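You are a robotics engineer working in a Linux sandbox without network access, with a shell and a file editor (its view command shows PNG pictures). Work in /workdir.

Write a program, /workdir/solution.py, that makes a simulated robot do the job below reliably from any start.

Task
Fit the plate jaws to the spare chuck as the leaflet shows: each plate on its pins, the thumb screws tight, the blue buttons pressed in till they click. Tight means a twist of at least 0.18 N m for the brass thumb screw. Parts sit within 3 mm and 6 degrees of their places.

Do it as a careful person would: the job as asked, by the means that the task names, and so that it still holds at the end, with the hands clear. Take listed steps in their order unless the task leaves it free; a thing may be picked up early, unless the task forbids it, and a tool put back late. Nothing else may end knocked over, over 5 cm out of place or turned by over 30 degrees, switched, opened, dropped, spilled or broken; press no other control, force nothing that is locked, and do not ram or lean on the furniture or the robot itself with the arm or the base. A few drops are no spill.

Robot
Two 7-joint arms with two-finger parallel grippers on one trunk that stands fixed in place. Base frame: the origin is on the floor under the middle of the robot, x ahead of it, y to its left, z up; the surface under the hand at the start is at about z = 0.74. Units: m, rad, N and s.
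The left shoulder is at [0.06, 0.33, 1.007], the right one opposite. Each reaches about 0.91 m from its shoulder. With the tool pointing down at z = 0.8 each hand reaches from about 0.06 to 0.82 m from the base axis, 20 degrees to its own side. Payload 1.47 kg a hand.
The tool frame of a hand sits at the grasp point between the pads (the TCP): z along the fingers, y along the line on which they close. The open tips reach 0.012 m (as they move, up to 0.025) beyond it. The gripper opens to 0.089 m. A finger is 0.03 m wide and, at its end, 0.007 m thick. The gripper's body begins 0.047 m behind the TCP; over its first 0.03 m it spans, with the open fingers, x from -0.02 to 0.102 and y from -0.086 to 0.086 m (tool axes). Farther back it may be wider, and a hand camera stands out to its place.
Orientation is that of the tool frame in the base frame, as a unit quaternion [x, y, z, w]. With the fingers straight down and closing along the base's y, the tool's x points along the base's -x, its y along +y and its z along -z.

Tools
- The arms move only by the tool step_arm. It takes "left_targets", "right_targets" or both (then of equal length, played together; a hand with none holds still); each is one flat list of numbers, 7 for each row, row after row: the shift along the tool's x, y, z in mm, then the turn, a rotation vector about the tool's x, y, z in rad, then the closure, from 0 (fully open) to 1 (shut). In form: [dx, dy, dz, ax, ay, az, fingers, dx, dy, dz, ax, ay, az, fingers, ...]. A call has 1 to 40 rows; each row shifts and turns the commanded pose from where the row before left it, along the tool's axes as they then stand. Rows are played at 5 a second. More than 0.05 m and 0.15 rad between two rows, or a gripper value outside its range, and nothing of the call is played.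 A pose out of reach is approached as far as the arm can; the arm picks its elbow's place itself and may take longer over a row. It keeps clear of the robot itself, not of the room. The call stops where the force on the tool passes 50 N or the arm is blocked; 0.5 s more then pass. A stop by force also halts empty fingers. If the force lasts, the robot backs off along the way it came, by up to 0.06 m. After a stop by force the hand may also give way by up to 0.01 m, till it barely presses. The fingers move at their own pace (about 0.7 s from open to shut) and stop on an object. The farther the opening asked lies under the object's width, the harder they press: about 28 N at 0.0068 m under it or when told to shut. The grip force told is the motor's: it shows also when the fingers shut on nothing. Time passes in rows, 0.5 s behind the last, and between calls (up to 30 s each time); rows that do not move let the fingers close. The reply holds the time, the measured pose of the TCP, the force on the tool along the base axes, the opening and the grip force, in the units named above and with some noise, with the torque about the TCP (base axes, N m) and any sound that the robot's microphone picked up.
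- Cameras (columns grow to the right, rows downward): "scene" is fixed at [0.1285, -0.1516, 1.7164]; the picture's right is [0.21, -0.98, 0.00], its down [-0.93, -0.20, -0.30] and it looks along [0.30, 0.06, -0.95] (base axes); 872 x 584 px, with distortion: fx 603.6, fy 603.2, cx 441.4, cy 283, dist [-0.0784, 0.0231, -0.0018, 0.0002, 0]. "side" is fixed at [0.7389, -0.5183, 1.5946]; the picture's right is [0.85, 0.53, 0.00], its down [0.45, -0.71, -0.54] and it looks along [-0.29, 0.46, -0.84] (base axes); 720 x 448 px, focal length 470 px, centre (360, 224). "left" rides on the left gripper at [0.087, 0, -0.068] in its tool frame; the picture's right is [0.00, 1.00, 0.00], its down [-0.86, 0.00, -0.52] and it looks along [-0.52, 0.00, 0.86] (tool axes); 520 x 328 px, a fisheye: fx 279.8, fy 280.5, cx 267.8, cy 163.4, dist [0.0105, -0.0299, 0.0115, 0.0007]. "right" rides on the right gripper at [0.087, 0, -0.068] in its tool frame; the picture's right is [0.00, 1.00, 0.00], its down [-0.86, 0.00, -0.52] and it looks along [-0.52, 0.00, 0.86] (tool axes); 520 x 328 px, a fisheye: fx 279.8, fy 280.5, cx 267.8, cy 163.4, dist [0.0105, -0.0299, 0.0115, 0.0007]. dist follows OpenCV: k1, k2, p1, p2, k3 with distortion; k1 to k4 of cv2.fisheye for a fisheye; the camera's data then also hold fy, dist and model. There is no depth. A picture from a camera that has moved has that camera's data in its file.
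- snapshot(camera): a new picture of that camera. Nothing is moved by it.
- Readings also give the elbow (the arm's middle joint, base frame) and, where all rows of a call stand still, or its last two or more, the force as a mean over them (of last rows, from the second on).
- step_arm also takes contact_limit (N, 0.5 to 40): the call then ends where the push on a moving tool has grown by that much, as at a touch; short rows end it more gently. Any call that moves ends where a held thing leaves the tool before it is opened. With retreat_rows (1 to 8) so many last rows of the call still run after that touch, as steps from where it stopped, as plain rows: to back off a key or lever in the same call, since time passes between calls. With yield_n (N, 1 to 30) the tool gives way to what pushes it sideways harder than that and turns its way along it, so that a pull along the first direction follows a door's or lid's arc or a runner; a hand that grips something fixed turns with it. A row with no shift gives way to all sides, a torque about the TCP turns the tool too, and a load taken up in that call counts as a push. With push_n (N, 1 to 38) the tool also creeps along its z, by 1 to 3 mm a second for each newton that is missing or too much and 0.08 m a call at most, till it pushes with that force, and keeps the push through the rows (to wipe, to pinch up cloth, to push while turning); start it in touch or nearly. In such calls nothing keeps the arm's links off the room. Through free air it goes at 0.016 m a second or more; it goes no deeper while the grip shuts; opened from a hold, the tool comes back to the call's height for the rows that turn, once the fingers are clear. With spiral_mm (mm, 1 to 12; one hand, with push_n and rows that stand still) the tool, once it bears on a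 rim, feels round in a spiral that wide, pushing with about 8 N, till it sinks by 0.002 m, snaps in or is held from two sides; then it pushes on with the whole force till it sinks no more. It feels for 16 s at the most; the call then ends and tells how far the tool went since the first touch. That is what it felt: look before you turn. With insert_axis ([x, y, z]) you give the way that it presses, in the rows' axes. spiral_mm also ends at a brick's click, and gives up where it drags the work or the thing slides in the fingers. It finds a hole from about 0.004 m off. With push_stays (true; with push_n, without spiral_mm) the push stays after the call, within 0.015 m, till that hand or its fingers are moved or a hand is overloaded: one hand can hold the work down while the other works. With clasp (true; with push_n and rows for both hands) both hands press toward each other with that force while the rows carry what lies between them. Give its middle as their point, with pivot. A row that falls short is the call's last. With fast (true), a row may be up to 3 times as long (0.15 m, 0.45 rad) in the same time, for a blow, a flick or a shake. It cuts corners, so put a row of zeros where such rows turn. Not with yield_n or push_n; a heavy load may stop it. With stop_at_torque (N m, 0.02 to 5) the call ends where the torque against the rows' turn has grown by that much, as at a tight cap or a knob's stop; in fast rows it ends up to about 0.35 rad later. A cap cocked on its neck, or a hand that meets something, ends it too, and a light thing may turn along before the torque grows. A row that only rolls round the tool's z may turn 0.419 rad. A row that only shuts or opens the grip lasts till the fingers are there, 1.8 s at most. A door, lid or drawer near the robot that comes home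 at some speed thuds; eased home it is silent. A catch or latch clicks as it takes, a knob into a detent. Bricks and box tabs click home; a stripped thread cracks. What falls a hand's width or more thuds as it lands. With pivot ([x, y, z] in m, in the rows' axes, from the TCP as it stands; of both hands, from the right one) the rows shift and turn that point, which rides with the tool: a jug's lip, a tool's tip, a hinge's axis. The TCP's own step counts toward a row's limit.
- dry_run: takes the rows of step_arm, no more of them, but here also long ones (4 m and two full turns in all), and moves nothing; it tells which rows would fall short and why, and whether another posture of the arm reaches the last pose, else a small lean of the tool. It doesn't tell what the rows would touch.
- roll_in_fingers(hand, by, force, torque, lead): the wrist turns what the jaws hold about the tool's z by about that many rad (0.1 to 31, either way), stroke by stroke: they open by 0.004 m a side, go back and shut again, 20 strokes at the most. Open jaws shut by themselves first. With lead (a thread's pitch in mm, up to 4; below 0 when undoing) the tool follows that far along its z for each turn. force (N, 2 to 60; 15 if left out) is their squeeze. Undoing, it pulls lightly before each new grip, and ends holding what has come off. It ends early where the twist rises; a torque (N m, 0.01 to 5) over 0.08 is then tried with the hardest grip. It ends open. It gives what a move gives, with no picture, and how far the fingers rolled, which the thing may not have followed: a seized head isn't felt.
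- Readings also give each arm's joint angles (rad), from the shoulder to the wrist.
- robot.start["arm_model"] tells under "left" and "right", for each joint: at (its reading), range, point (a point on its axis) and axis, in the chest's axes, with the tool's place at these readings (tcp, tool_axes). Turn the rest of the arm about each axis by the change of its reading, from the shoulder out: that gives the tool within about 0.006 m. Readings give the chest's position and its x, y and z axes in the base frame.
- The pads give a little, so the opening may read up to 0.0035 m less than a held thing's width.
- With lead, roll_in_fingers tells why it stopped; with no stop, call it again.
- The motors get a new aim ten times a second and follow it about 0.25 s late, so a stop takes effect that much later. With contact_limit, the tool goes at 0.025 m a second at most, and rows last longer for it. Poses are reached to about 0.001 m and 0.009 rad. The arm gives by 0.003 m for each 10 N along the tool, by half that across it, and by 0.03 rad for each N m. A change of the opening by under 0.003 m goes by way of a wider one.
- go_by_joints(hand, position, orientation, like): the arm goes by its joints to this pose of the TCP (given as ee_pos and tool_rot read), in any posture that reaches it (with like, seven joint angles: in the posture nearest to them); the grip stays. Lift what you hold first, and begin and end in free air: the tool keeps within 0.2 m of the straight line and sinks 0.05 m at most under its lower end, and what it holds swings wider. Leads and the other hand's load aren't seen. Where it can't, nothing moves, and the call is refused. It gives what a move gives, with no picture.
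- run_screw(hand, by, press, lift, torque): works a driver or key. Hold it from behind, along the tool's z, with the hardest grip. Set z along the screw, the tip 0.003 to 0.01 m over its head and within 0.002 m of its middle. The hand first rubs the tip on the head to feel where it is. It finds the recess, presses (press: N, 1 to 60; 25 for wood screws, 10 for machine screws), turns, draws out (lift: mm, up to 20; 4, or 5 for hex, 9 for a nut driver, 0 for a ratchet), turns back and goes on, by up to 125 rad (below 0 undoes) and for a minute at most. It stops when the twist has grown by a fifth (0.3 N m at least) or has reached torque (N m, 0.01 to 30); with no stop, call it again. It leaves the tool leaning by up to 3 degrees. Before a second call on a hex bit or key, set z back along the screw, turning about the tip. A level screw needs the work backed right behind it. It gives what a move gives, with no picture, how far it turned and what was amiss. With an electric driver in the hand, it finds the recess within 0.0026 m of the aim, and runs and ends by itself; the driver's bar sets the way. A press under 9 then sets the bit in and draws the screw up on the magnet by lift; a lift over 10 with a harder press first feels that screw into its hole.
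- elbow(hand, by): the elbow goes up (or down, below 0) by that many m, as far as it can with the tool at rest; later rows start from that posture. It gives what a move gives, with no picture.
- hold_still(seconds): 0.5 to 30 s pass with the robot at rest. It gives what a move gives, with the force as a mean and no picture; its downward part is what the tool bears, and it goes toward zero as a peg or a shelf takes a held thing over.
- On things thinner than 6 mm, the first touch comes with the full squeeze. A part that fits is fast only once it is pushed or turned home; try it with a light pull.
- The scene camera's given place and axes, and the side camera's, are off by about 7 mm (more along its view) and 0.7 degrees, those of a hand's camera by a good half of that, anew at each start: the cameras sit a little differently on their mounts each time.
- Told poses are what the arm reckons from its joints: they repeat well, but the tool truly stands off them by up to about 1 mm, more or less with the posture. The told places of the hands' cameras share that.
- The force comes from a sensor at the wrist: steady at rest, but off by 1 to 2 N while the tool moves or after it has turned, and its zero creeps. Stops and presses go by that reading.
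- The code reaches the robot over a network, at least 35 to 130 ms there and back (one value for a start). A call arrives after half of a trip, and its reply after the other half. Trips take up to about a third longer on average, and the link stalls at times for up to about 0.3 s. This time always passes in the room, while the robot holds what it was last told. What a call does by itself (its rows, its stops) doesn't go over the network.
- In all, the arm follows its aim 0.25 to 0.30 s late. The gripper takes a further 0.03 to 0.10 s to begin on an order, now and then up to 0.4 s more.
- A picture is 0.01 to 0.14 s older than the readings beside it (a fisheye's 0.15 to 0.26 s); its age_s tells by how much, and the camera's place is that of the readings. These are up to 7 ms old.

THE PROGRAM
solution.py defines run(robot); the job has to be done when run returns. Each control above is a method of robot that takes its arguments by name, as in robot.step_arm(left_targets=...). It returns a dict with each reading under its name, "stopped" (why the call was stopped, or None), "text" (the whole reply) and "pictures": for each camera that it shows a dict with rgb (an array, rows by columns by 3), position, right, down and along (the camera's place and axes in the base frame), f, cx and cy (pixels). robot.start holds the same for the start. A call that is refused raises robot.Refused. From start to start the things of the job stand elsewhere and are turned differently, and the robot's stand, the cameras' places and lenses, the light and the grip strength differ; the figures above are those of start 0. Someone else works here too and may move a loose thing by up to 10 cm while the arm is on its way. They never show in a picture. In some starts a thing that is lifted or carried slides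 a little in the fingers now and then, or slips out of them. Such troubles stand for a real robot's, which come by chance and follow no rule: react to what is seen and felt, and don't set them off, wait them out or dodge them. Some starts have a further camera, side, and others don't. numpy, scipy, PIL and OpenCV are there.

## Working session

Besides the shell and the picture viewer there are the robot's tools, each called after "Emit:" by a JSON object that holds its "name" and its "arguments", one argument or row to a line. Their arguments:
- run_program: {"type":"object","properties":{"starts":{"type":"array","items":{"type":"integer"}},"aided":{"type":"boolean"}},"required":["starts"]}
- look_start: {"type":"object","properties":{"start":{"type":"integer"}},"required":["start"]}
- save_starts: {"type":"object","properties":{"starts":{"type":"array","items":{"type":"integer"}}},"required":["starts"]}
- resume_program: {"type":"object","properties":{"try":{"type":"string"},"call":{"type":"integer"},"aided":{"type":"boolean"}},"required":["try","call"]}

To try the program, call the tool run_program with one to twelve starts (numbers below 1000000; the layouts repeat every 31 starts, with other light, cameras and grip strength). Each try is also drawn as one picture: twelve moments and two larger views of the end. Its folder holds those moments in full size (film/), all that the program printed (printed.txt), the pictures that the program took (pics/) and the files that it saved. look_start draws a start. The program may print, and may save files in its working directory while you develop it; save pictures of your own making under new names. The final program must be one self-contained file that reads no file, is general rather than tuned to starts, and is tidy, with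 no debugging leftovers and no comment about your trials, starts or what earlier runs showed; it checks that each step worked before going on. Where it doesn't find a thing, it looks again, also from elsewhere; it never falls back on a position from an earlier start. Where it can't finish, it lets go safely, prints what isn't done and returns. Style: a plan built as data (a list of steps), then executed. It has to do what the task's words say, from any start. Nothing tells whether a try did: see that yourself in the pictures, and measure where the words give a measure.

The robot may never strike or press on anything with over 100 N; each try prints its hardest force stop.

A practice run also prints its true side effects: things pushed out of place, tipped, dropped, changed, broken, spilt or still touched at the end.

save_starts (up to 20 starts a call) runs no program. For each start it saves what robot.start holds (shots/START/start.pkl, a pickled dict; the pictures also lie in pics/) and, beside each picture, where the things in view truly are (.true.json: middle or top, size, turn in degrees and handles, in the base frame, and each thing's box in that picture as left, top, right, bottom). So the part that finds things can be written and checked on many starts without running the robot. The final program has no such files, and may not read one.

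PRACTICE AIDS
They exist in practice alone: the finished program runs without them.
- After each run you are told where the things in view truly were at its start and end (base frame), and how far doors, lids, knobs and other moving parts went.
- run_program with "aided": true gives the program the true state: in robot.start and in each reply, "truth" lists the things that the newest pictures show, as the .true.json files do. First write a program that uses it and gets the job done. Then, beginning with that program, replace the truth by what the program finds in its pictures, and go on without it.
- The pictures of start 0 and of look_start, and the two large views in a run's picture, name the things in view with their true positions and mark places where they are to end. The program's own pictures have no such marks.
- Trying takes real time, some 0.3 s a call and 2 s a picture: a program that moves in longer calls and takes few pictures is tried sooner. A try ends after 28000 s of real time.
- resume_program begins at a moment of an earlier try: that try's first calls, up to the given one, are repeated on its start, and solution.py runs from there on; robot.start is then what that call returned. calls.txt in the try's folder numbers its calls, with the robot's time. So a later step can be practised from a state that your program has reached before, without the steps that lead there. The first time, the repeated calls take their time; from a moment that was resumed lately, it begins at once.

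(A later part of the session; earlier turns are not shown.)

View /workdir/v/a.png

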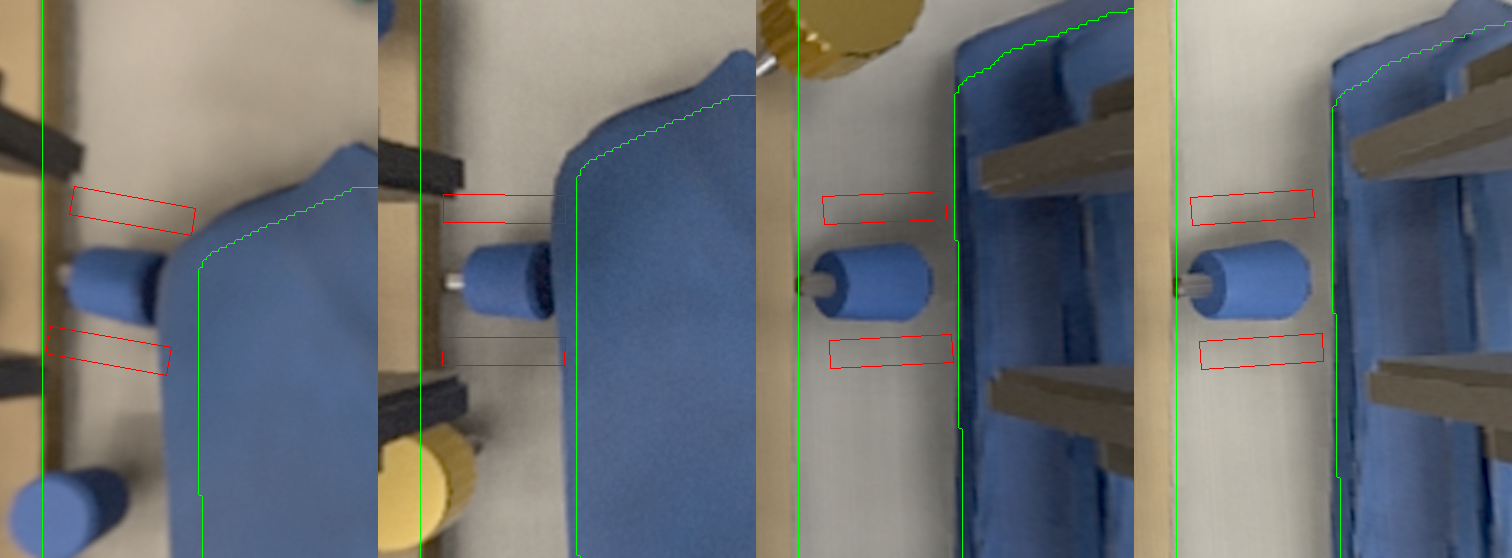

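```bash
cd /workdir; wc -l src/*.py; cat src/a_head.py; cat src/d_terrain.py
```

```text
   254 src/a_head.py
   206 src/b_view.py
   272 src/c_arm.py
   148 src/d_terrain.py
   215 src/e_parts.py
    83 src/f_plates.py
   277 src/g_grips.py
   261 src/h_bench.py
   527 src/i_skills.py
    68 src/j_plan.py
  2311 total
"""Fit the plate jaws to the spare chuck: four plates, four thumb screws, eight buttons.

Lengths are in metres and angles in radians. Places are given in the board frame: its origin
is on the table where the chuck first stands, x points to the leaflet, y to the plates' side, z up.
"""
from collections.abc import Callable
from contextlib import suppress
from dataclasses import dataclass, replace
from functools import cache, partial
from itertools import product, repeat

import cv2
import numpy as np
from scipy.ndimage import map_coordinates
from scipy.optimize import least_squares
from scipy.spatial import cKDTree
from scipy.spatial.transform import Rotation

MM = 0.001
DEG = np.pi / 180
UP = np.array([0.0, 0.0, 1.0])


class Trouble(Exception):
    """A step did not work out; it may be tried again."""


# ---------------------------------------------------------------- poses

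def turn(vector):
    """Rotation matrix of a rotation vector."""
    return cv2.Rodrigues(np.asarray(vector, float))[0]


def turn_vector(R):
    return Rotation.from_matrix(R).as_rotvec()


def pose(p=(0, 0, 0), R=np.eye(3)):
    T = np.eye(4)
    T[:3, :3], T[:3, 3] = R, p
    return T


def inverse(T):
    return pose(-T[:3, :3].T @ T[:3, 3], T[:3, :3].T)


def apply(T, points):
    return np.asarray(points) @ T[:3, :3].T + T[:3, 3]


def shifted(T, by):
    T = T.copy()
    T[..., :3, 3] += by
    return T


def unit(v):
    return v / (np.linalg.norm(v, axis=-1, keepdims=True) + 1e-12)


def wrap(angle):
    return (angle + np.pi) % (2 * np.pi) - np.pi


def angle_between(a, b):
    return float(np.arccos(np.clip(np.dot(a, b), -1, 1)))


def ramp(value, zero, one):
    return np.clip((value - zero) / (one - zero), 0, 1)


def circle(count):
    angles = np.linspace(0, 2 * np.pi, count, endpoint=False)
    return np.c_[np.cos(angles), np.sin(angles)]


def across(axis):
    """Two unit vectors square to an axis and to each other."""
    first = unit(np.cross(axis, np.eye(3)[np.abs(axis).argmin(axis=-1)]))
    return np.stack([first, np.cross(axis, first)], axis=-2)


def hand_turn(yaw, tilt=0.0):
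    """Fingers down with the camera towards yaw; a tilt above zero raises the camera."""
    c, s = np.cos(tilt), np.sin(tilt)
    return turn(yaw * UP) @ np.array([[c, 0, s], [0, -1, 0], [s, 0, -c]])


def hand_yaw(R):
    return np.arctan2(R[..., 0, 1], -R[..., 1, 1])


def upright(T):
    return pose(T[:3, 3], hand_turn(hand_yaw(T)))


def is_steep(T):
    return -T[2, 2] < np.cos(35 * DEG)


# ---------------------------------------------------------------- the kit's dimensions

TABLE_HEIGHT = 0.74
BOARD_TOP = 12 * MM
JAW_TOP = 71.8 * MM
JAW_RADIUS = 54 * MM
PIN_HEIGHT = 7 * MM
PLATE_THICKNESS = 10 * MM
PLATE_WIDTH = 55 * MM
PLATE_TOP = JAW_TOP + PLATE_THICKNESS

# Holes as x, y, z, radius.
BUTTON_RACK = np.array([[x, y, 24.6, 3.65] for x, y in product((-99.6, -47.6, 4.4), (-239.1, -187.1, -135.1))
                        if (x, y) != (4.4, -239.1)]) * MM
SCREW_RACK = np.array([[x, y, 33.9, 3.65] for x, y in product((60.4, 118.4), (-220, -150))]) * MM
JAW_HOLES = np.array([[JAW_RADIUS * c, JAW_RADIUS * s, JAW_TOP, 3.25 * MM]
                      for c, s in ((1, 0), (0, 1), (-1, 0), (0, -1))])
RACK_HOLES = np.vstack([BUTTON_RACK, SCREW_RACK])
KIT_HOLES = np.vstack([RACK_HOLES, JAW_HOLES])
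JAWS = {"right": -90 * DEG, "left": 90 * DEG, "far": 0.0, "near": 180 * DEG}

# A plate's frame: origin on its top face at the screw hole, x towards its round edge.
PLATE_HOLES = np.array([[0, 0, 0, 3.08], [0, -13, 0, 2.88], [0, 13, 0, 2.88],
                        [21, -36, 0, 3.08], [21, 36, 0, 3.08]]) * MM
PLATE_MIDDLE = 13.5 * MM
PLATE_GROOVES = (71.5 * MM, 90.5 * MM)
PLATE_OUTLINE = np.array([*([95 * np.cos(a) - 54, 95 * np.sin(a), 0] for a in np.linspace(-43.6, 43.6, 19) * DEG),
                          *np.linspace([14.8, 65.5, 0], [-14, 38, 0], 5, endpoint=False)[1:],
                          *np.linspace([-14, 38, 0], [-14, -38, 0], 10, endpoint=False),
                          *np.linspace([-14, -38, 0], [14.8, -65.5, 0], 5, endpoint=False)]) * MM
PLATE_BODY = np.vstack([PLATE_OUTLINE, PLATE_OUTLINE - PLATE_THICKNESS * UP])
# The poses in which a plate can lie on a pair of wooden rests; the first are the easiest to take it from.
PLATE_RESTS = np.array([pose(np.array([x, y, 30]) * MM, turn((yaw + askew) * DEG * UP)) @ pose([-PLATE_MIDDLE, 0, 0])
                        for askew, x, y, yaw in product((0, 35, -35), (86, -62), (238, 145), (-90, 90))])

# The board, its lip, its racks and its rests as x from, x to, y from, y to, top.
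BLOCKS = np.array([[-138.5, 169, -280, 280, 12], [161, 169, -280, 280, 34],
                   [-123, 27.5, -262.5, -112, 24.6], [39.5, 141, -245.5, -125, 33.9],
                   *([x - 5, x + 5, y - 20.5, y + 20.5, 20] for x, y in product((-92, -32, 56, 116), (145, 238)))]) * MM
JAW_OUTLINE = np.array([[x, y, 0] for x, y in product((-54, 12), (-19, 19))]) * MM
CHUCK_RADIUS, CHUCK_TOP = 52 * MM, 62 * MM
TABLE_EDGE = -183 * MM
LEAFLET_HEIGHT, LEAFLET_WIDTH, LEAFLET_LEAN = 265 * MM, 425 * MM, 0.58


@dataclass(frozen=True)
class Kind:
    """A screw or a button: its head comes first, then the thinner sections down to its tip.

    A section is (from, to, radius at from, radius at to), along the axis from the head's middle.
    Its knurls and rounded corners make the head look smaller than it is; looks is that section.
    """
    name: str
    count: int
    sections: tuple
    looks: tuple

    @property
    def radius(self):
        return self.sections[0][2]

    @property
    def shoulder(self):
        return self.sections[-1][0]

    @property
    def tip(self):
        return self.sections[-1][1]


def in_mm(*lengths):
    return tuple(length * MM for length in lengths)


SCREW = Kind("thumb screw", 4, (in_mm(-6, 6, 13, 13), in_mm(6, 11, 6.5, 6.5), in_mm(11, 28, 2.75, 2.75)),
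             in_mm(-5.8, 5.8, 12.5, 12.5))
BUTTON = Kind("button", 8, (in_mm(-9, 9, 10, 8.75), in_mm(9, 17, 2.7, 2.7)), in_mm(-8.7, 8.6, 10, 8.65))


@dataclass(eq=False)
class Part:
    """A screw or button: the middle of its head, and its axis from there to its tip."""
    kind: Kind
    centre: np.ndarray
    axis: np.ndarray

    def at(self, along):
        return self.centre + along * self.axis

    def moved(self, T):
        return Part(self.kind, apply(T, self.centre), T[:3, :3] @ self.axis)

    def slices(self, count=3):
        """Rings of points on the surface: for each section, so many rings."""
        ring = circle(16) @ across(self.axis)
        return np.array([[self.at(t) + r * ring for t, r in zip(np.linspace(t0, t1, count), np.linspace(r0, r1, count))]
                         for t0, t1, r0, r1 in self.kind.sections])

    @property
    def lean(self):
        return angle_between(self.axis, -UP)

    def is_like(self, other, within=3 * MM):
        return np.linalg.norm(other.centre - self.centre) < within and angle_between(other.axis, self.axis) < 14 * DEG


@dataclass(frozen=True)
class Socket:
    """A hole of the plate on a jaw: the first takes a screw, the last two take buttons."""
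    jaw: str
    index: int

    @property
    def kind(self):
        return BUTTON if self.index else SCREW


def seat_of(chuck, jaw):
    """Pose of a plate that sits on this jaw."""
    R = turn(JAWS[jaw] * UP)
    return chuck @ pose(R @ [JAW_RADIUS, 0, PLATE_TOP], R)


def holes_of(T, holes=PLATE_HOLES):
    return np.c_[apply(T, holes[:, :3]), holes[:, 3]]


def standing(kind, hole, depth):
    """A part that stands with its tip this deep in a hole."""
    return Part(kind, hole[:3] + (kind.tip - depth) * UP, -UP)


# ---------------------------------------------------------------- the hand's dimensions

FULL_GAP = 88.8 * MM
PAD_HALF_WIDTH = 15 * MM
# A finger's outline: distance behind its tip, half its width, its thickness out from the pad's face.
FINGER = np.array([[0, 15.4, 7], [8, 15.4, 7], [14, 16, 13], [34, 16, 13], [42, 20, 20], [57, 20, 35], [80, 20, 50]]) * MM


def tip_reach(gap):
    """How far the finger tips reach beyond the TCP at this opening."""
    return np.sqrt((55 * MM) ** 2 - (gap / 2 - 8.9 * MM) ** 2) - 30.4 * MM


def finger_rings(gap):
    """The corners of the cross sections of the finger on the tool's +y side."""
    return np.array([[[x, gap / 2 + y, tip_reach(gap) - back] for x, y in ((-w, 0), (w, 0), (w, out), (-w, out))]
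                     for back, w, out in FINGER])


# ---------------------------------------------------------------- what stands on the table

class Terrain:
    """The height of whatever stands on the table, on a grid of 1 mm; all counts as solid down to the table."""
    CORNER, SHAPE = (-0.36, -0.62), (900, 1240)
    MARGINS = in_mm(1, 2, 3, 5, 8)

    def __init__(self, heights=None):
        self.heights = np.zeros(self.SHAPE, np.float32) if heights is None else heights.copy()
        self.holes = RACK_HOLES
        self.grown = None

    @classmethod
    def cells(cls, points):
        return np.stack([np.clip((points[..., k] - cls.CORNER[k]) / MM + 0.5, 0, cls.SHAPE[k] - 1).astype(np.int32)
                         for k in (0, 1)], axis=-1)

    def height(self, points):
        cells = self.cells(points)
        return self.heights[cells[..., 0], cells[..., 1]]

    def add(self, points, top=None):
        """Stand a solid on the table: the hull of these points, as high as the highest."""
        cells = self.cells(points)
        (x0, y0), (x1, y1) = cells.min(axis=0), cells.max(axis=0) + 1
        mask = np.zeros((x1 - x0, y1 - y0), np.uint8)
        cv2.fillConvexPoly(mask, cv2.convexHull((cells - [x0, y0])[:, ::-1].astype(np.int32)), 1)
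        area = self.heights[x0:x1, y0:y1]
        np.maximum(area, mask * (points[:, 2].max() if top is None else top), out=area)
        self.grown = None

    def lift(self, heights):
        np.maximum(self.heights, heights, out=self.heights, casting="unsafe")
        self.grown = None

    def add_part(self, part):
        for rings in part.slices():
            for pair in zip(rings, rings[1:]):
                self.add(np.vstack(pair))

    def add_plate(self, plate, berth=0.0):
        outline = apply(plate, PLATE_OUTLINE)
        for strip in np.array_split(outline[np.argsort(outline[:, 2])], 1 + int(np.ptp(outline[:, 2]) / (4 * MM))):
            higher = outline[outline[:, 2] >= strip[0, 2]]
            self.add((higher[:, None, :2] + circle(8) * berth).reshape(-1, 2), strip[-1, 2])

    def add_chuck(self, chuck, jaws=JAWS):
        self.add(chuck[:2, 3] + circle(32) * CHUCK_RADIUS, CHUCK_TOP)
        for seat in (seat_of(chuck, jaw) for jaw in jaws):
            self.add(apply(seat, JAW_OUTLINE), JAW_TOP)
            for pin in holes_of(seat)[1:3]:
                self.add(pin[:2] + circle(8) * pin[3], JAW_TOP + PIN_HEIGHT)

    def overhangs(self, points):
        """Whether a jaw or a plate on it would stop these low points on their way straight up."""
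        return points[:, 2].min() < CHUCK_TOP - 10 * MM and self.height(points[:, None, :2] + circle(8) * 3 * MM).max() > 70 * MM

    def room(self, points):
        """The widest margin that each point keeps sideways, and a part of it upwards; 0 if none."""
        if self.grown is None:
            discs = [cv2.getStructuringElement(cv2.MORPH_ELLIPSE, (2 * round(margin / MM) + 1,) * 2) for margin in self.MARGINS]
            self.grown = [cv2.dilate(self.heights, disc).ravel() + np.float32(0.4 * (margin + MM))
                          for disc, margin in zip(discs, self.MARGINS)]
        cells = self.cells(points)
        cells, z = cells[..., 0] * self.SHAPE[1] + cells[..., 1], points[..., 2]
        room = np.full(z.shape, self.MARGINS[-1])
        near = z <= self.grown[-1][cells]
        cells, z = cells[near], z[near]
        room[near] = np.r_[0, self.MARGINS][sum(z > grown[cells] for grown in self.grown)]
        return room

    def clearance(self, poses, points):
        """For each pose of the hand, the widest margin that all these points of it keep."""
        poses, points = poses.astype(np.float32), np.c_[points, np.ones(len(points))].astype(np.float32)
        return np.concatenate([self.room(np.moveaxis(some[:, :3] @ points.T, 1, 2)).min(axis=1)
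                               for some in np.array_split(poses, 1 + len(poses) * len(points) // 50000)])


def bare_board():
    """The board with its racks; beyond the table's near edge a slope keeps the hands off the robot's stand."""
    terrain = Terrain()
    terrain.lift(0.8 * (TABLE_EDGE - 20 * MM - Terrain.CORNER[0] - np.arange(Terrain.SHAPE[0]) * MM)[:, None])
    for x0, x1, y0, y1, top in BLOCKS:
        terrain.add(np.array([[x, y, top] for x, y in product((x0, x1), (y0, y1))]))
    return terrain


def add_cloths(terrain, views):
    """Add the cores of large coloured things round the board, as far up as all views agree on them."""
    step, masks = 3, []
    xs, ys = (corner + np.arange(0, size, step) * MM for corner, size in zip(Terrain.CORNER, Terrain.SHAPE))
    grid = np.stack(np.meshgrid(xs, ys, indexing="ij"), axis=-1)
    beside = (terrain.height(grid) == 0) & (grid[..., 0] > TABLE_EDGE) & (np.abs(grid[..., 1]) > 0.27)
    for view in views:
        yellow, red = view.hues()
        masks.append(((np.abs(red + 0.12) > 0.3) | (yellow < -0.6)).astype(np.float32))
    for z in np.arange(4, 41, 6) * MM:
        points, seen, plain = np.c_[grid[beside], np.full(beside.sum(), z)], 0, 0
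        for view, mask in zip(views, masks):
            pixels = view.project(points)
            shown = view.inside(pixels) & (sample(view.fingers(), pixels) == 0)
            shown &= np.linalg.norm(points[:, :2] - view.eye[:2], axis=1) < view.eye[2]
            seen, plain = seen + shown, plain + shown * (1 - sample(mask, pixels))
        solid = np.zeros(beside.shape, np.uint8)
        solid[beside] = (seen > 0) & (plain < 0.5 + 0.1 * seen)
        solid = cv2.erode(solid, cv2.getStructuringElement(cv2.MORPH_ELLIPSE, (9, 9)))
        for outline in cv2.findContours(solid, cv2.RETR_EXTERNAL, cv2.CHAIN_APPROX_SIMPLE)[0]:
            corners = grid[outline[:, 0, 1], outline[:, 0, 0]]
            terrain.add((corners[:, None] + circle(8) * 6 * MM).reshape(-1, 2), max(z, 20 * MM) + 2 * MM)


def add_leaflet(terrain, views):
    """Add the leaning leaflet: it lies in the plane where the views of its coloured drawings meet."""
    eyes, rays, labels = [], [], []
    for index, view in enumerate(views):
        for label, kind in enumerate((SCREW, BUTTON)):
            own = view.ray(view.patches(kind, 6, 250))
            eyes += [view.eye] * len(own)
            rays += list(own)
            labels += [(index, label)] * len(own)
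    eyes, rays, labels = np.array(eyes), np.array(rays), np.array(labels)

    def meetings(foot, slope, within):
        normal = np.array([1, -slope, -LEAFLET_LEAN])
        points = eyes + rays * ((foot - eyes @ normal) / np.maximum(rays @ normal, 0.05))[:, None]
        kept = np.flatnonzero((points[:, 2] > 40 * MM) & (points[:, 2] < LEAFLET_HEIGHT) & (rays @ normal > 0.05))
        pairs = kept[cKDTree(np.c_[points[kept], labels[kept, 1]]).query_pairs(within, output_type="ndarray")]
        pairs = pairs[labels[pairs[:, 0], 0] != labels[pairs[:, 1], 0]]
        return points, pairs

    def score(plane):
        points, pairs = meetings(*plane, 4 * MM)
        return np.sum(1 - np.linalg.norm(points[pairs[:, 0]] - points[pairs[:, 1]], axis=1) / (4 * MM))

    best = max(product(np.arange(0.17, 0.36, 0.005), np.arange(-0.3, 0.31, 0.03)), key=score)
    best = max(product(best[0] + np.arange(-4, 5) * MM, best[1] + np.arange(-3, 4) * 0.01), key=score)
    (foot, slope), ends = (BLOCKS[0, 1] + 20 * MM, 0), (-1, 1)
    if score(best) > 40:
        (foot, slope), (points, pairs) = best, meetings(*best, 2.5 * MM)
        drawings = points[np.unique(pairs)]
        first = np.quantile(drawings[:, 1] + slope * (drawings[:, 0] - foot), 0.02) - 29 * MM
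        ends = (first, first + LEAFLET_WIDTH)
    x, y = np.indices(Terrain.SHAPE) * MM + np.reshape(Terrain.CORNER, (2, 1, 1))
    along = y + slope * (x - foot)
    terrain.lift(np.clip((x - foot - slope * y + 3 * MM) / LEAFLET_LEAN, 0, LEAFLET_HEIGHT)
                 * ((along > ends[0]) & (along < ends[1])))
```

```bash
cd /workdir; cat src/g_grips.py
```

```text
# ---------------------------------------------------------------- choosing how to hold a part

BENDS = np.arange(-170, 181, 10) * DEG
OFFSETS = np.array([[x, 0, -depth] for x, depth in
                    product(range(-16, 17, 2), (-9.5, -7.7, -5.5, -3.5, -1.5, 0.5, 2, 3.5, 5.5))]) * MM
STEEPEST = 70 * DEG
FINGER_PLAY = 9 * MM


def skin(rings, step):
    """Points on the sides of a body, given the corners of its cross sections."""
    def between(a, b):
        return np.linspace(a, b, int(np.linalg.norm(b - a, axis=-1).max() / step) + 2)

    return np.vstack([between(ring[k - 1], ring[k]) for pair in zip(rings, rings[1:])
                      for ring in between(*pair) for k in range(len(ring))])


def box_rings(*sections):
    """Cross sections along the tool's z, each given as z, x from, x to and half its width in mm."""
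    return np.array([[[x0, -y, z], [x1, -y, z], [x1, y, z], [x0, y, z]] for z, x0, x1, y in sections]) * MM


HAND_BODY = np.vstack([skin(rings, 9 * MM) for rings in (
    box_rings((-43, 0, 0, 54), (-43, -24, 24, 54), (-75, -28, 28, 54), (-100, -39, 39, 48), (-215, -46, 46, 46)),
    box_rings((-80, -35, -35, 20), (-80, -60, -35, 20), (-122, -60, -35, 20)),
    box_rings((-62, 90, 94, 30), (-73, 25, 100, 30), (-86, 25, 106, 30), (-125, 25, 80, 30)))])


@cache
def hand_points(narrow, wide):
    """A few points on the finger tips, and points on the whole hand, as the fingers move between two openings."""
    rings = finger_rings(narrow)
    rings[:, 2:] = finger_rings(wide)[:, 2:]
    face = rings[0].copy()
    face[2:] = rings[0, 1::-1]
    tips, fingers = skin([face, rings[0]], 4 * MM), np.vstack([skin(rings[:4], 4 * MM), skin(rings[3:], 7 * MM)])
    tips, fingers = (np.unique(np.vstack([points, points * [1, -1, 1]]).round(6), axis=0) for points in (tips, fingers))
    return tips[::3], np.vstack([tips, fingers, HAND_BODY])


def way_out(poses):
    """The steepest way out from round a part: square to the line on which the fingers close."""
    closing = poses[..., :3, 1]
    return unit(UP - closing * closing[..., 2:])


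def room_score(margins):
    return np.where(margins > 0, np.interp(margins, Terrain.MARGINS, (-6, -3, -1.5, -0.5, 0)), -np.inf)


@dataclass(eq=False)
class Holds:
    """Ways to pinch a part, in the tool's frame: its axis by bend; its centre and a score by bend and offset."""
    width: float
    axes: np.ndarray
    centres: np.ndarray
    firmness: np.ndarray

    @classmethod
    def pinching(cls, kind, width, axes, along, contacts, doubt=0):
        """The holds at a place along the axis; contacts are the points round it that the pads could touch."""
        reach = tip_reach(width)
        middles = OFFSETS + reach * UP
        touched = middles[:, None] + contacts[:, None]
        inside = np.minimum(PAD_HALF_WIDTH - np.abs(touched[..., 0]), reach - touched[..., 2])
        surfaces = np.array([Part(kind, -along * axis, axis).slices().reshape(-1, 3) for axis in axes])
        too_wide = np.where(np.abs(surfaces[..., 1]) > width / 2 + 0.5 * MM, surfaces[..., 2], np.inf).min(axis=1)
        usable = (inside.max(axis=-1) > 2.5 * MM) & (too_wide[:, None] + OFFSETS[:, 2] > MM)
        firmness = np.where(usable, 8 * np.sqrt(ramp(inside, 0, 4 * MM).mean(axis=-1)) - 8 - doubt, -np.inf)
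        return cls(width, axes, middles - along * axes[:, None], firmness)

    def poses(self, part):
        """The poses of the hand, by bend, offset and roll about the part's axis."""
        def frames(sides, axes):
            sides, axes = np.broadcast_arrays(sides, axes)
            return np.stack([np.cross(sides, axes), sides, axes], axis=-1)

        level = unit(np.cross(UP, part.axis) + [0, 1e-6, 0])
        rolled = frames(circle(24) @ [level, np.cross(part.axis, level)], part.axis)
        turns = rolled @ np.swapaxes(frames(across(self.axes)[:, 0], self.axes), 1, 2)[:, None, None]
        poses = np.tile(np.eye(4), (*self.firmness.shape, len(rolled), 1, 1))
        poses[..., :3, :3] = turns
        poses[..., :3, 3] = part.centre - (turns @ self.centres[:, :, None, :, None])[..., 0]
        return poses


@cache
def holds_for(kind):
    """A part is held across its head; in tight places also across its shank or by the faces of its head."""
    (t0, t1, radius, _), (s0, s1, thin, _) = kind.sections[0], kind.sections[-1]
    bent, line = np.c_[np.sin(BENDS), 0 * BENDS, np.cos(BENDS)], np.linspace(-0.45, 0.45, 9)[:, None]
    ring = np.insert(circle(12), 1, 0, axis=1) * 0.85 * radius
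    return (Holds.pinching(kind, 2 * radius, bent, 0, bent[:, None] * line * (t1 - t0)),
            Holds.pinching(kind, 2 * thin, bent, (s0 + s1) / 2, bent[:, None] * line * (s1 - s0), 2),
            Holds.pinching(kind, t1 - t0, np.array([[0, 1.0, 0], [0, -1.0, 0]]), 0, np.array([ring, ring]), 1))


class Grips:
    """The scored poses of one hand round a part. The costly checks are made only for those that would be chosen."""

    def __init__(self, arm, terrain, part, holds):
        self.arm, self.terrain, self.poses = arm, terrain, holds.poses(part)
        tips, self.body = hand_points(holds.width, holds.width + FINGER_PLAY)
        tilts, rolls = np.arccos(np.clip(-self.poses[..., 2, 2], -1, 1)), np.abs(self.poses[..., 2, 1])
        twists = wrap(hand_yaw(self.poses) - arm.bearing(part.centre))
        self.ease = -(tilts / (60 * DEG)) ** 2 - (tilts / (55 * DEG)) ** 6 - 3 * rolls - 0.02 * twists ** 2
        self.ease -= 4 * arm.distrust(self.poses)
        self.scores = np.full(tilts.shape, -np.inf)
        some = (tilts < STEEPEST) & (rolls < 0.75) & (self.poses[..., 2, 0] > -0.66) & np.isfinite(holds.firmness)[..., None]
        self.scores[some] = self.ease[some] + room_score(terrain.clearance(self.poses[some], tips))
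        self.checked = set()

    def check(self, bend, offset):
        """Check the best roll for this hold; gives its pose if that had been done before."""
        roll = self.scores[bend, offset].argmax()
        if (bend, roll) in self.checked:
            return self.poses[bend, offset, roll]
        self.checked.add((bend, roll))
        some = np.flatnonzero(np.isfinite(self.scores[bend, :, roll]))
        poses = self.poses[bend, some, roll]
        margins = self.terrain.clearance(poses, self.body)
        for back in in_mm(8, 20, 40) if abs(poses[0, 2, 1]) > 0.02 else ():
            margins = np.minimum(margins, self.terrain.clearance(shifted(poses, back * way_out(poses)), self.body))
        if margins.any() and not self.arm.can_work_at(poses[margins.argmax()], self.terrain):
            margins = 0 * margins
        self.scores[bend, some, roll] = self.ease[bend, some, roll] + room_score(margins)
        return None


def best_hold(values, least, *ends):
    """The hold that scores best with its grips at each end: the score and the poses, or None under the least score."""
    while True:
        totals = values + sum(grips.scores.max(axis=2) for grips in ends)
        best = np.unravel_index(totals.argmax(), totals.shape)
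        if totals[best] <= least:
            return None
        poses = [grips.check(*best) for grips in ends]
        if all(T is not None for T in poses):
            return totals[best], *poses


def set_down(kind, place, axis):
    """A part with this axis just over a flat place."""
    return Part(kind, place + (MM - Part(kind, np.zeros(3), axis).slices()[..., 2].min()) * UP, axis)


@dataclass
class Move:
    risk: float
    arm: Arm
    part: Part
    grip: np.ndarray
    put: np.ndarray
    width: float
    target: Part
    rest: Part


class Router:
    """Finds the least risky way for a part to a hole. On the way it may be set down at stops, to be gripped anew."""
    LEAST, EASY, MOST = 3.0, 8.5, 70.0
    # At the racks' edges, where a steep hand has room: x, y and the direction of the part's tip.
    FLAT_PLACES = ((89, -232, 90), (-21, -249, 90), (-73, -249, 90), (-110, -161, 0), (-110, -213, 0), (89, -138, -90))

    def __init__(self, arms, terrain, goal):
        self.arms, self.terrain, self.goal, self.known = arms, terrain, goal, {}
        kind = goal.kind

        def crowding(place, reach):
            around = place[:2] + np.vstack([circle(32) * r for r in np.arange(0, reach, 3 * MM)])
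            return np.mean(terrain.height(around) > place[2] + MM)

        holes = SCREW_RACK if kind is SCREW else RACK_HOLES
        holes = sorted((hole for hole in holes if not crowding(hole, 18 * MM)), key=lambda hole: crowding(hole, 70 * MM))
        stands, beds, tops = [standing(kind, hole, 0.6 * (kind.tip - kind.shoulder)) for hole in holes], [], []
        for x, y, heading in self.FLAT_PLACES:
            place = np.array([x * MM, y * MM, (SCREW_RACK if x > 30 else BUTTON_RACK)[0, 2]])
            tip = turn(heading * DEG * UP)[:, 0]
            if not crowding(place + 8 * MM * tip, 24 * MM):
                bed, top = set_down(kind, place, tip), set_down(kind, place + 5 * MM * tip, UP)
                beds.append((bed, bed, set_down(kind, place - 3 * MM * tip, unit(tip + 0.47 * UP))))
                tops.append((top, top))
        # A stop is the pose in which the part comes to rest, then the poses in which it may be let go.
        self.stops = [(stand, stand) for stand in stands], beds, tops

    def remembered(self, make, *key):
            self.known[key] = make(*key)

    def move(self, part, target, most):
        """The best single move under this risk; the head's sides and the first arm are preferred."""
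        best, bend = None, 21 * DEG if target is self.goal else np.pi
        for holds, arm in product(holds_for(part.kind)[:1 if target.lean < 45 * DEG else None], self.arms):
            values = np.where(holds.axes[:, 2:] >= np.cos(bend), holds.firmness, -np.inf) - self.LEAST
            ends = [self.remembered(Grips, arm, self.terrain, part, holds)] if values.max() > -most else []
            if ends and best_hold(values, -most, *ends):
                found = best_hold(values, -most, *ends, self.remembered(Grips, arm, self.terrain, target, holds))
                if found:
                    best, most = Move(-found[0], arm, part, *found[1:], holds.width, target, target), -found[0] - 2.5
        return best

    def route(self, part, levels=3, direct=True):
        """The first move of the best way by so many levels of stops, with the risk of the whole way; or None."""
        best = self.move(part, self.goal, self.MOST) if direct else None
        for level, stops in enumerate(self.stops[:levels]):
            tried = 0
            for rest, *targets in stops:
                if tried == 2 or (best and best.risk < (2 * level + 2) * self.LEAST + 1):
                    break
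                onward = self.remembered(self.route, rest, level, level == 0)
                for target in targets[:1 if part.lean < 120 * DEG else 2] if onward else ():
                    move = self.move(part, target, (best.risk - 1 if best else self.MOST) - onward.risk)
                    if move:
                        best = replace(move, risk=move.risk + onward.risk, rest=rest)
                tried += bool(onward and best)
        return best


# ---------------------------------------------------------------- choosing how to hold a plate

def plate_grip(offset, tilt, side):
    """The tool's pose in a plate's frame: the fingers across it, with their lowest corners just over its underside."""
    reach = tip_reach(PLATE_WIDTH) * np.cos(tilt) + PAD_HALF_WIDTH * np.sin(tilt)
    return pose([PLATE_MIDDLE, offset, reach + 2 * MM - PLATE_THICKNESS], hand_turn(side * 90 * DEG, tilt))


PLATE_OPENING = PLATE_WIDTH + FINGER_PLAY
PLATE_GRIPS = np.array([plate_grip(offset, tilt * DEG, side)
                        for tilt, offset, side in product((0, 20, 40), in_mm(0, 10, -10, 20, -20), (1, -1))])
# The plain grips are good for setting a plate on its pins; the others only get it out of tight places.
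PLAIN_GRIPS = PLATE_GRIPS[:6]


def awkwardness(grips):
    return np.abs(grips[..., 1, 3]) / (7 * MM) + 5 * grips[..., 2, 0]


def plate_load(grip):
    return apply(inverse(grip), PLATE_BODY)


def middle_of(plate):
    return apply(plate, [PLATE_MIDDLE, 0, 0])


def free_rest(arm, plate, grip, terrain):
    """A rest, other than where the plate lies, on which this hand has room to lay it; or None."""
    body = np.vstack([plate_load(grip), hand_points(PLATE_WIDTH, PLATE_OPENING)[1]])
    roomy = PLATE_RESTS[terrain.clearance(shifted(PLATE_RESTS @ grip, 4 * MM * UP), body) > 2 * MM]
    return next((rest for rest in roomy if np.linalg.norm(middle_of(rest) - middle_of(plate)) > 30 * MM
                 and arm.can_work_at(rest @ grip, terrain)), None)


def slides(plate, arms, terrain, floor):
    """Level shifts of a plate that run into nothing on the floor, the best first; each with whether a grip fits after it."""
    middle = middle_of(plate)
    flat = pose([*middle[:2], BOARD_TOP + PLATE_THICKNESS], turn(np.arctan2(plate[1, 0], plate[0, 0]) * UP))
    grips = flat @ pose([-PLATE_MIDDLE, 0, 2 * MM]) @ PLATE_GRIPS
    unease = 0.3 * awkwardness(PLATE_GRIPS) + 20 * np.array([not any(arm.reaches(T) for arm in arms) for T in grips])
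    hands = np.array([apply(T, hand_points(PLATE_WIDTH, PLATE_OPENING)[1][::2]) for T in grips])
    rim = apply(plate, PLATE_OUTLINE - (PLATE_THICKNESS - 2.5 * MM) * UP)
    rim += 2 * MM * unit(middle - rim) * [1, 1, 0]
    rim, found = rim[rim[:, 2] > floor.height(rim)], []
    for heading in np.c_[circle(24), np.zeros(24)]:
        for length in range(4, 101, 4):
            shift = heading * length * MM
            if np.any(rim[:, 2] < floor.height(rim + shift)) or floor.height(middle + shift - [20 * MM, 0, 0]) < 5 * MM:
                break
            if length % 8 == 4 and length > 4:
                rooms = terrain.room(hands + shift)
                costs = np.sqrt(np.sum(rooms < 5 * MM, axis=1)) + 10 * np.any(rooms < 2 * MM, axis=1) + unease
                found.append((costs.min() + length / 80, shift, costs.min() < 10))
    return [slide[1:] for slide in sorted(found, key=lambda slide: slide[0])]
```

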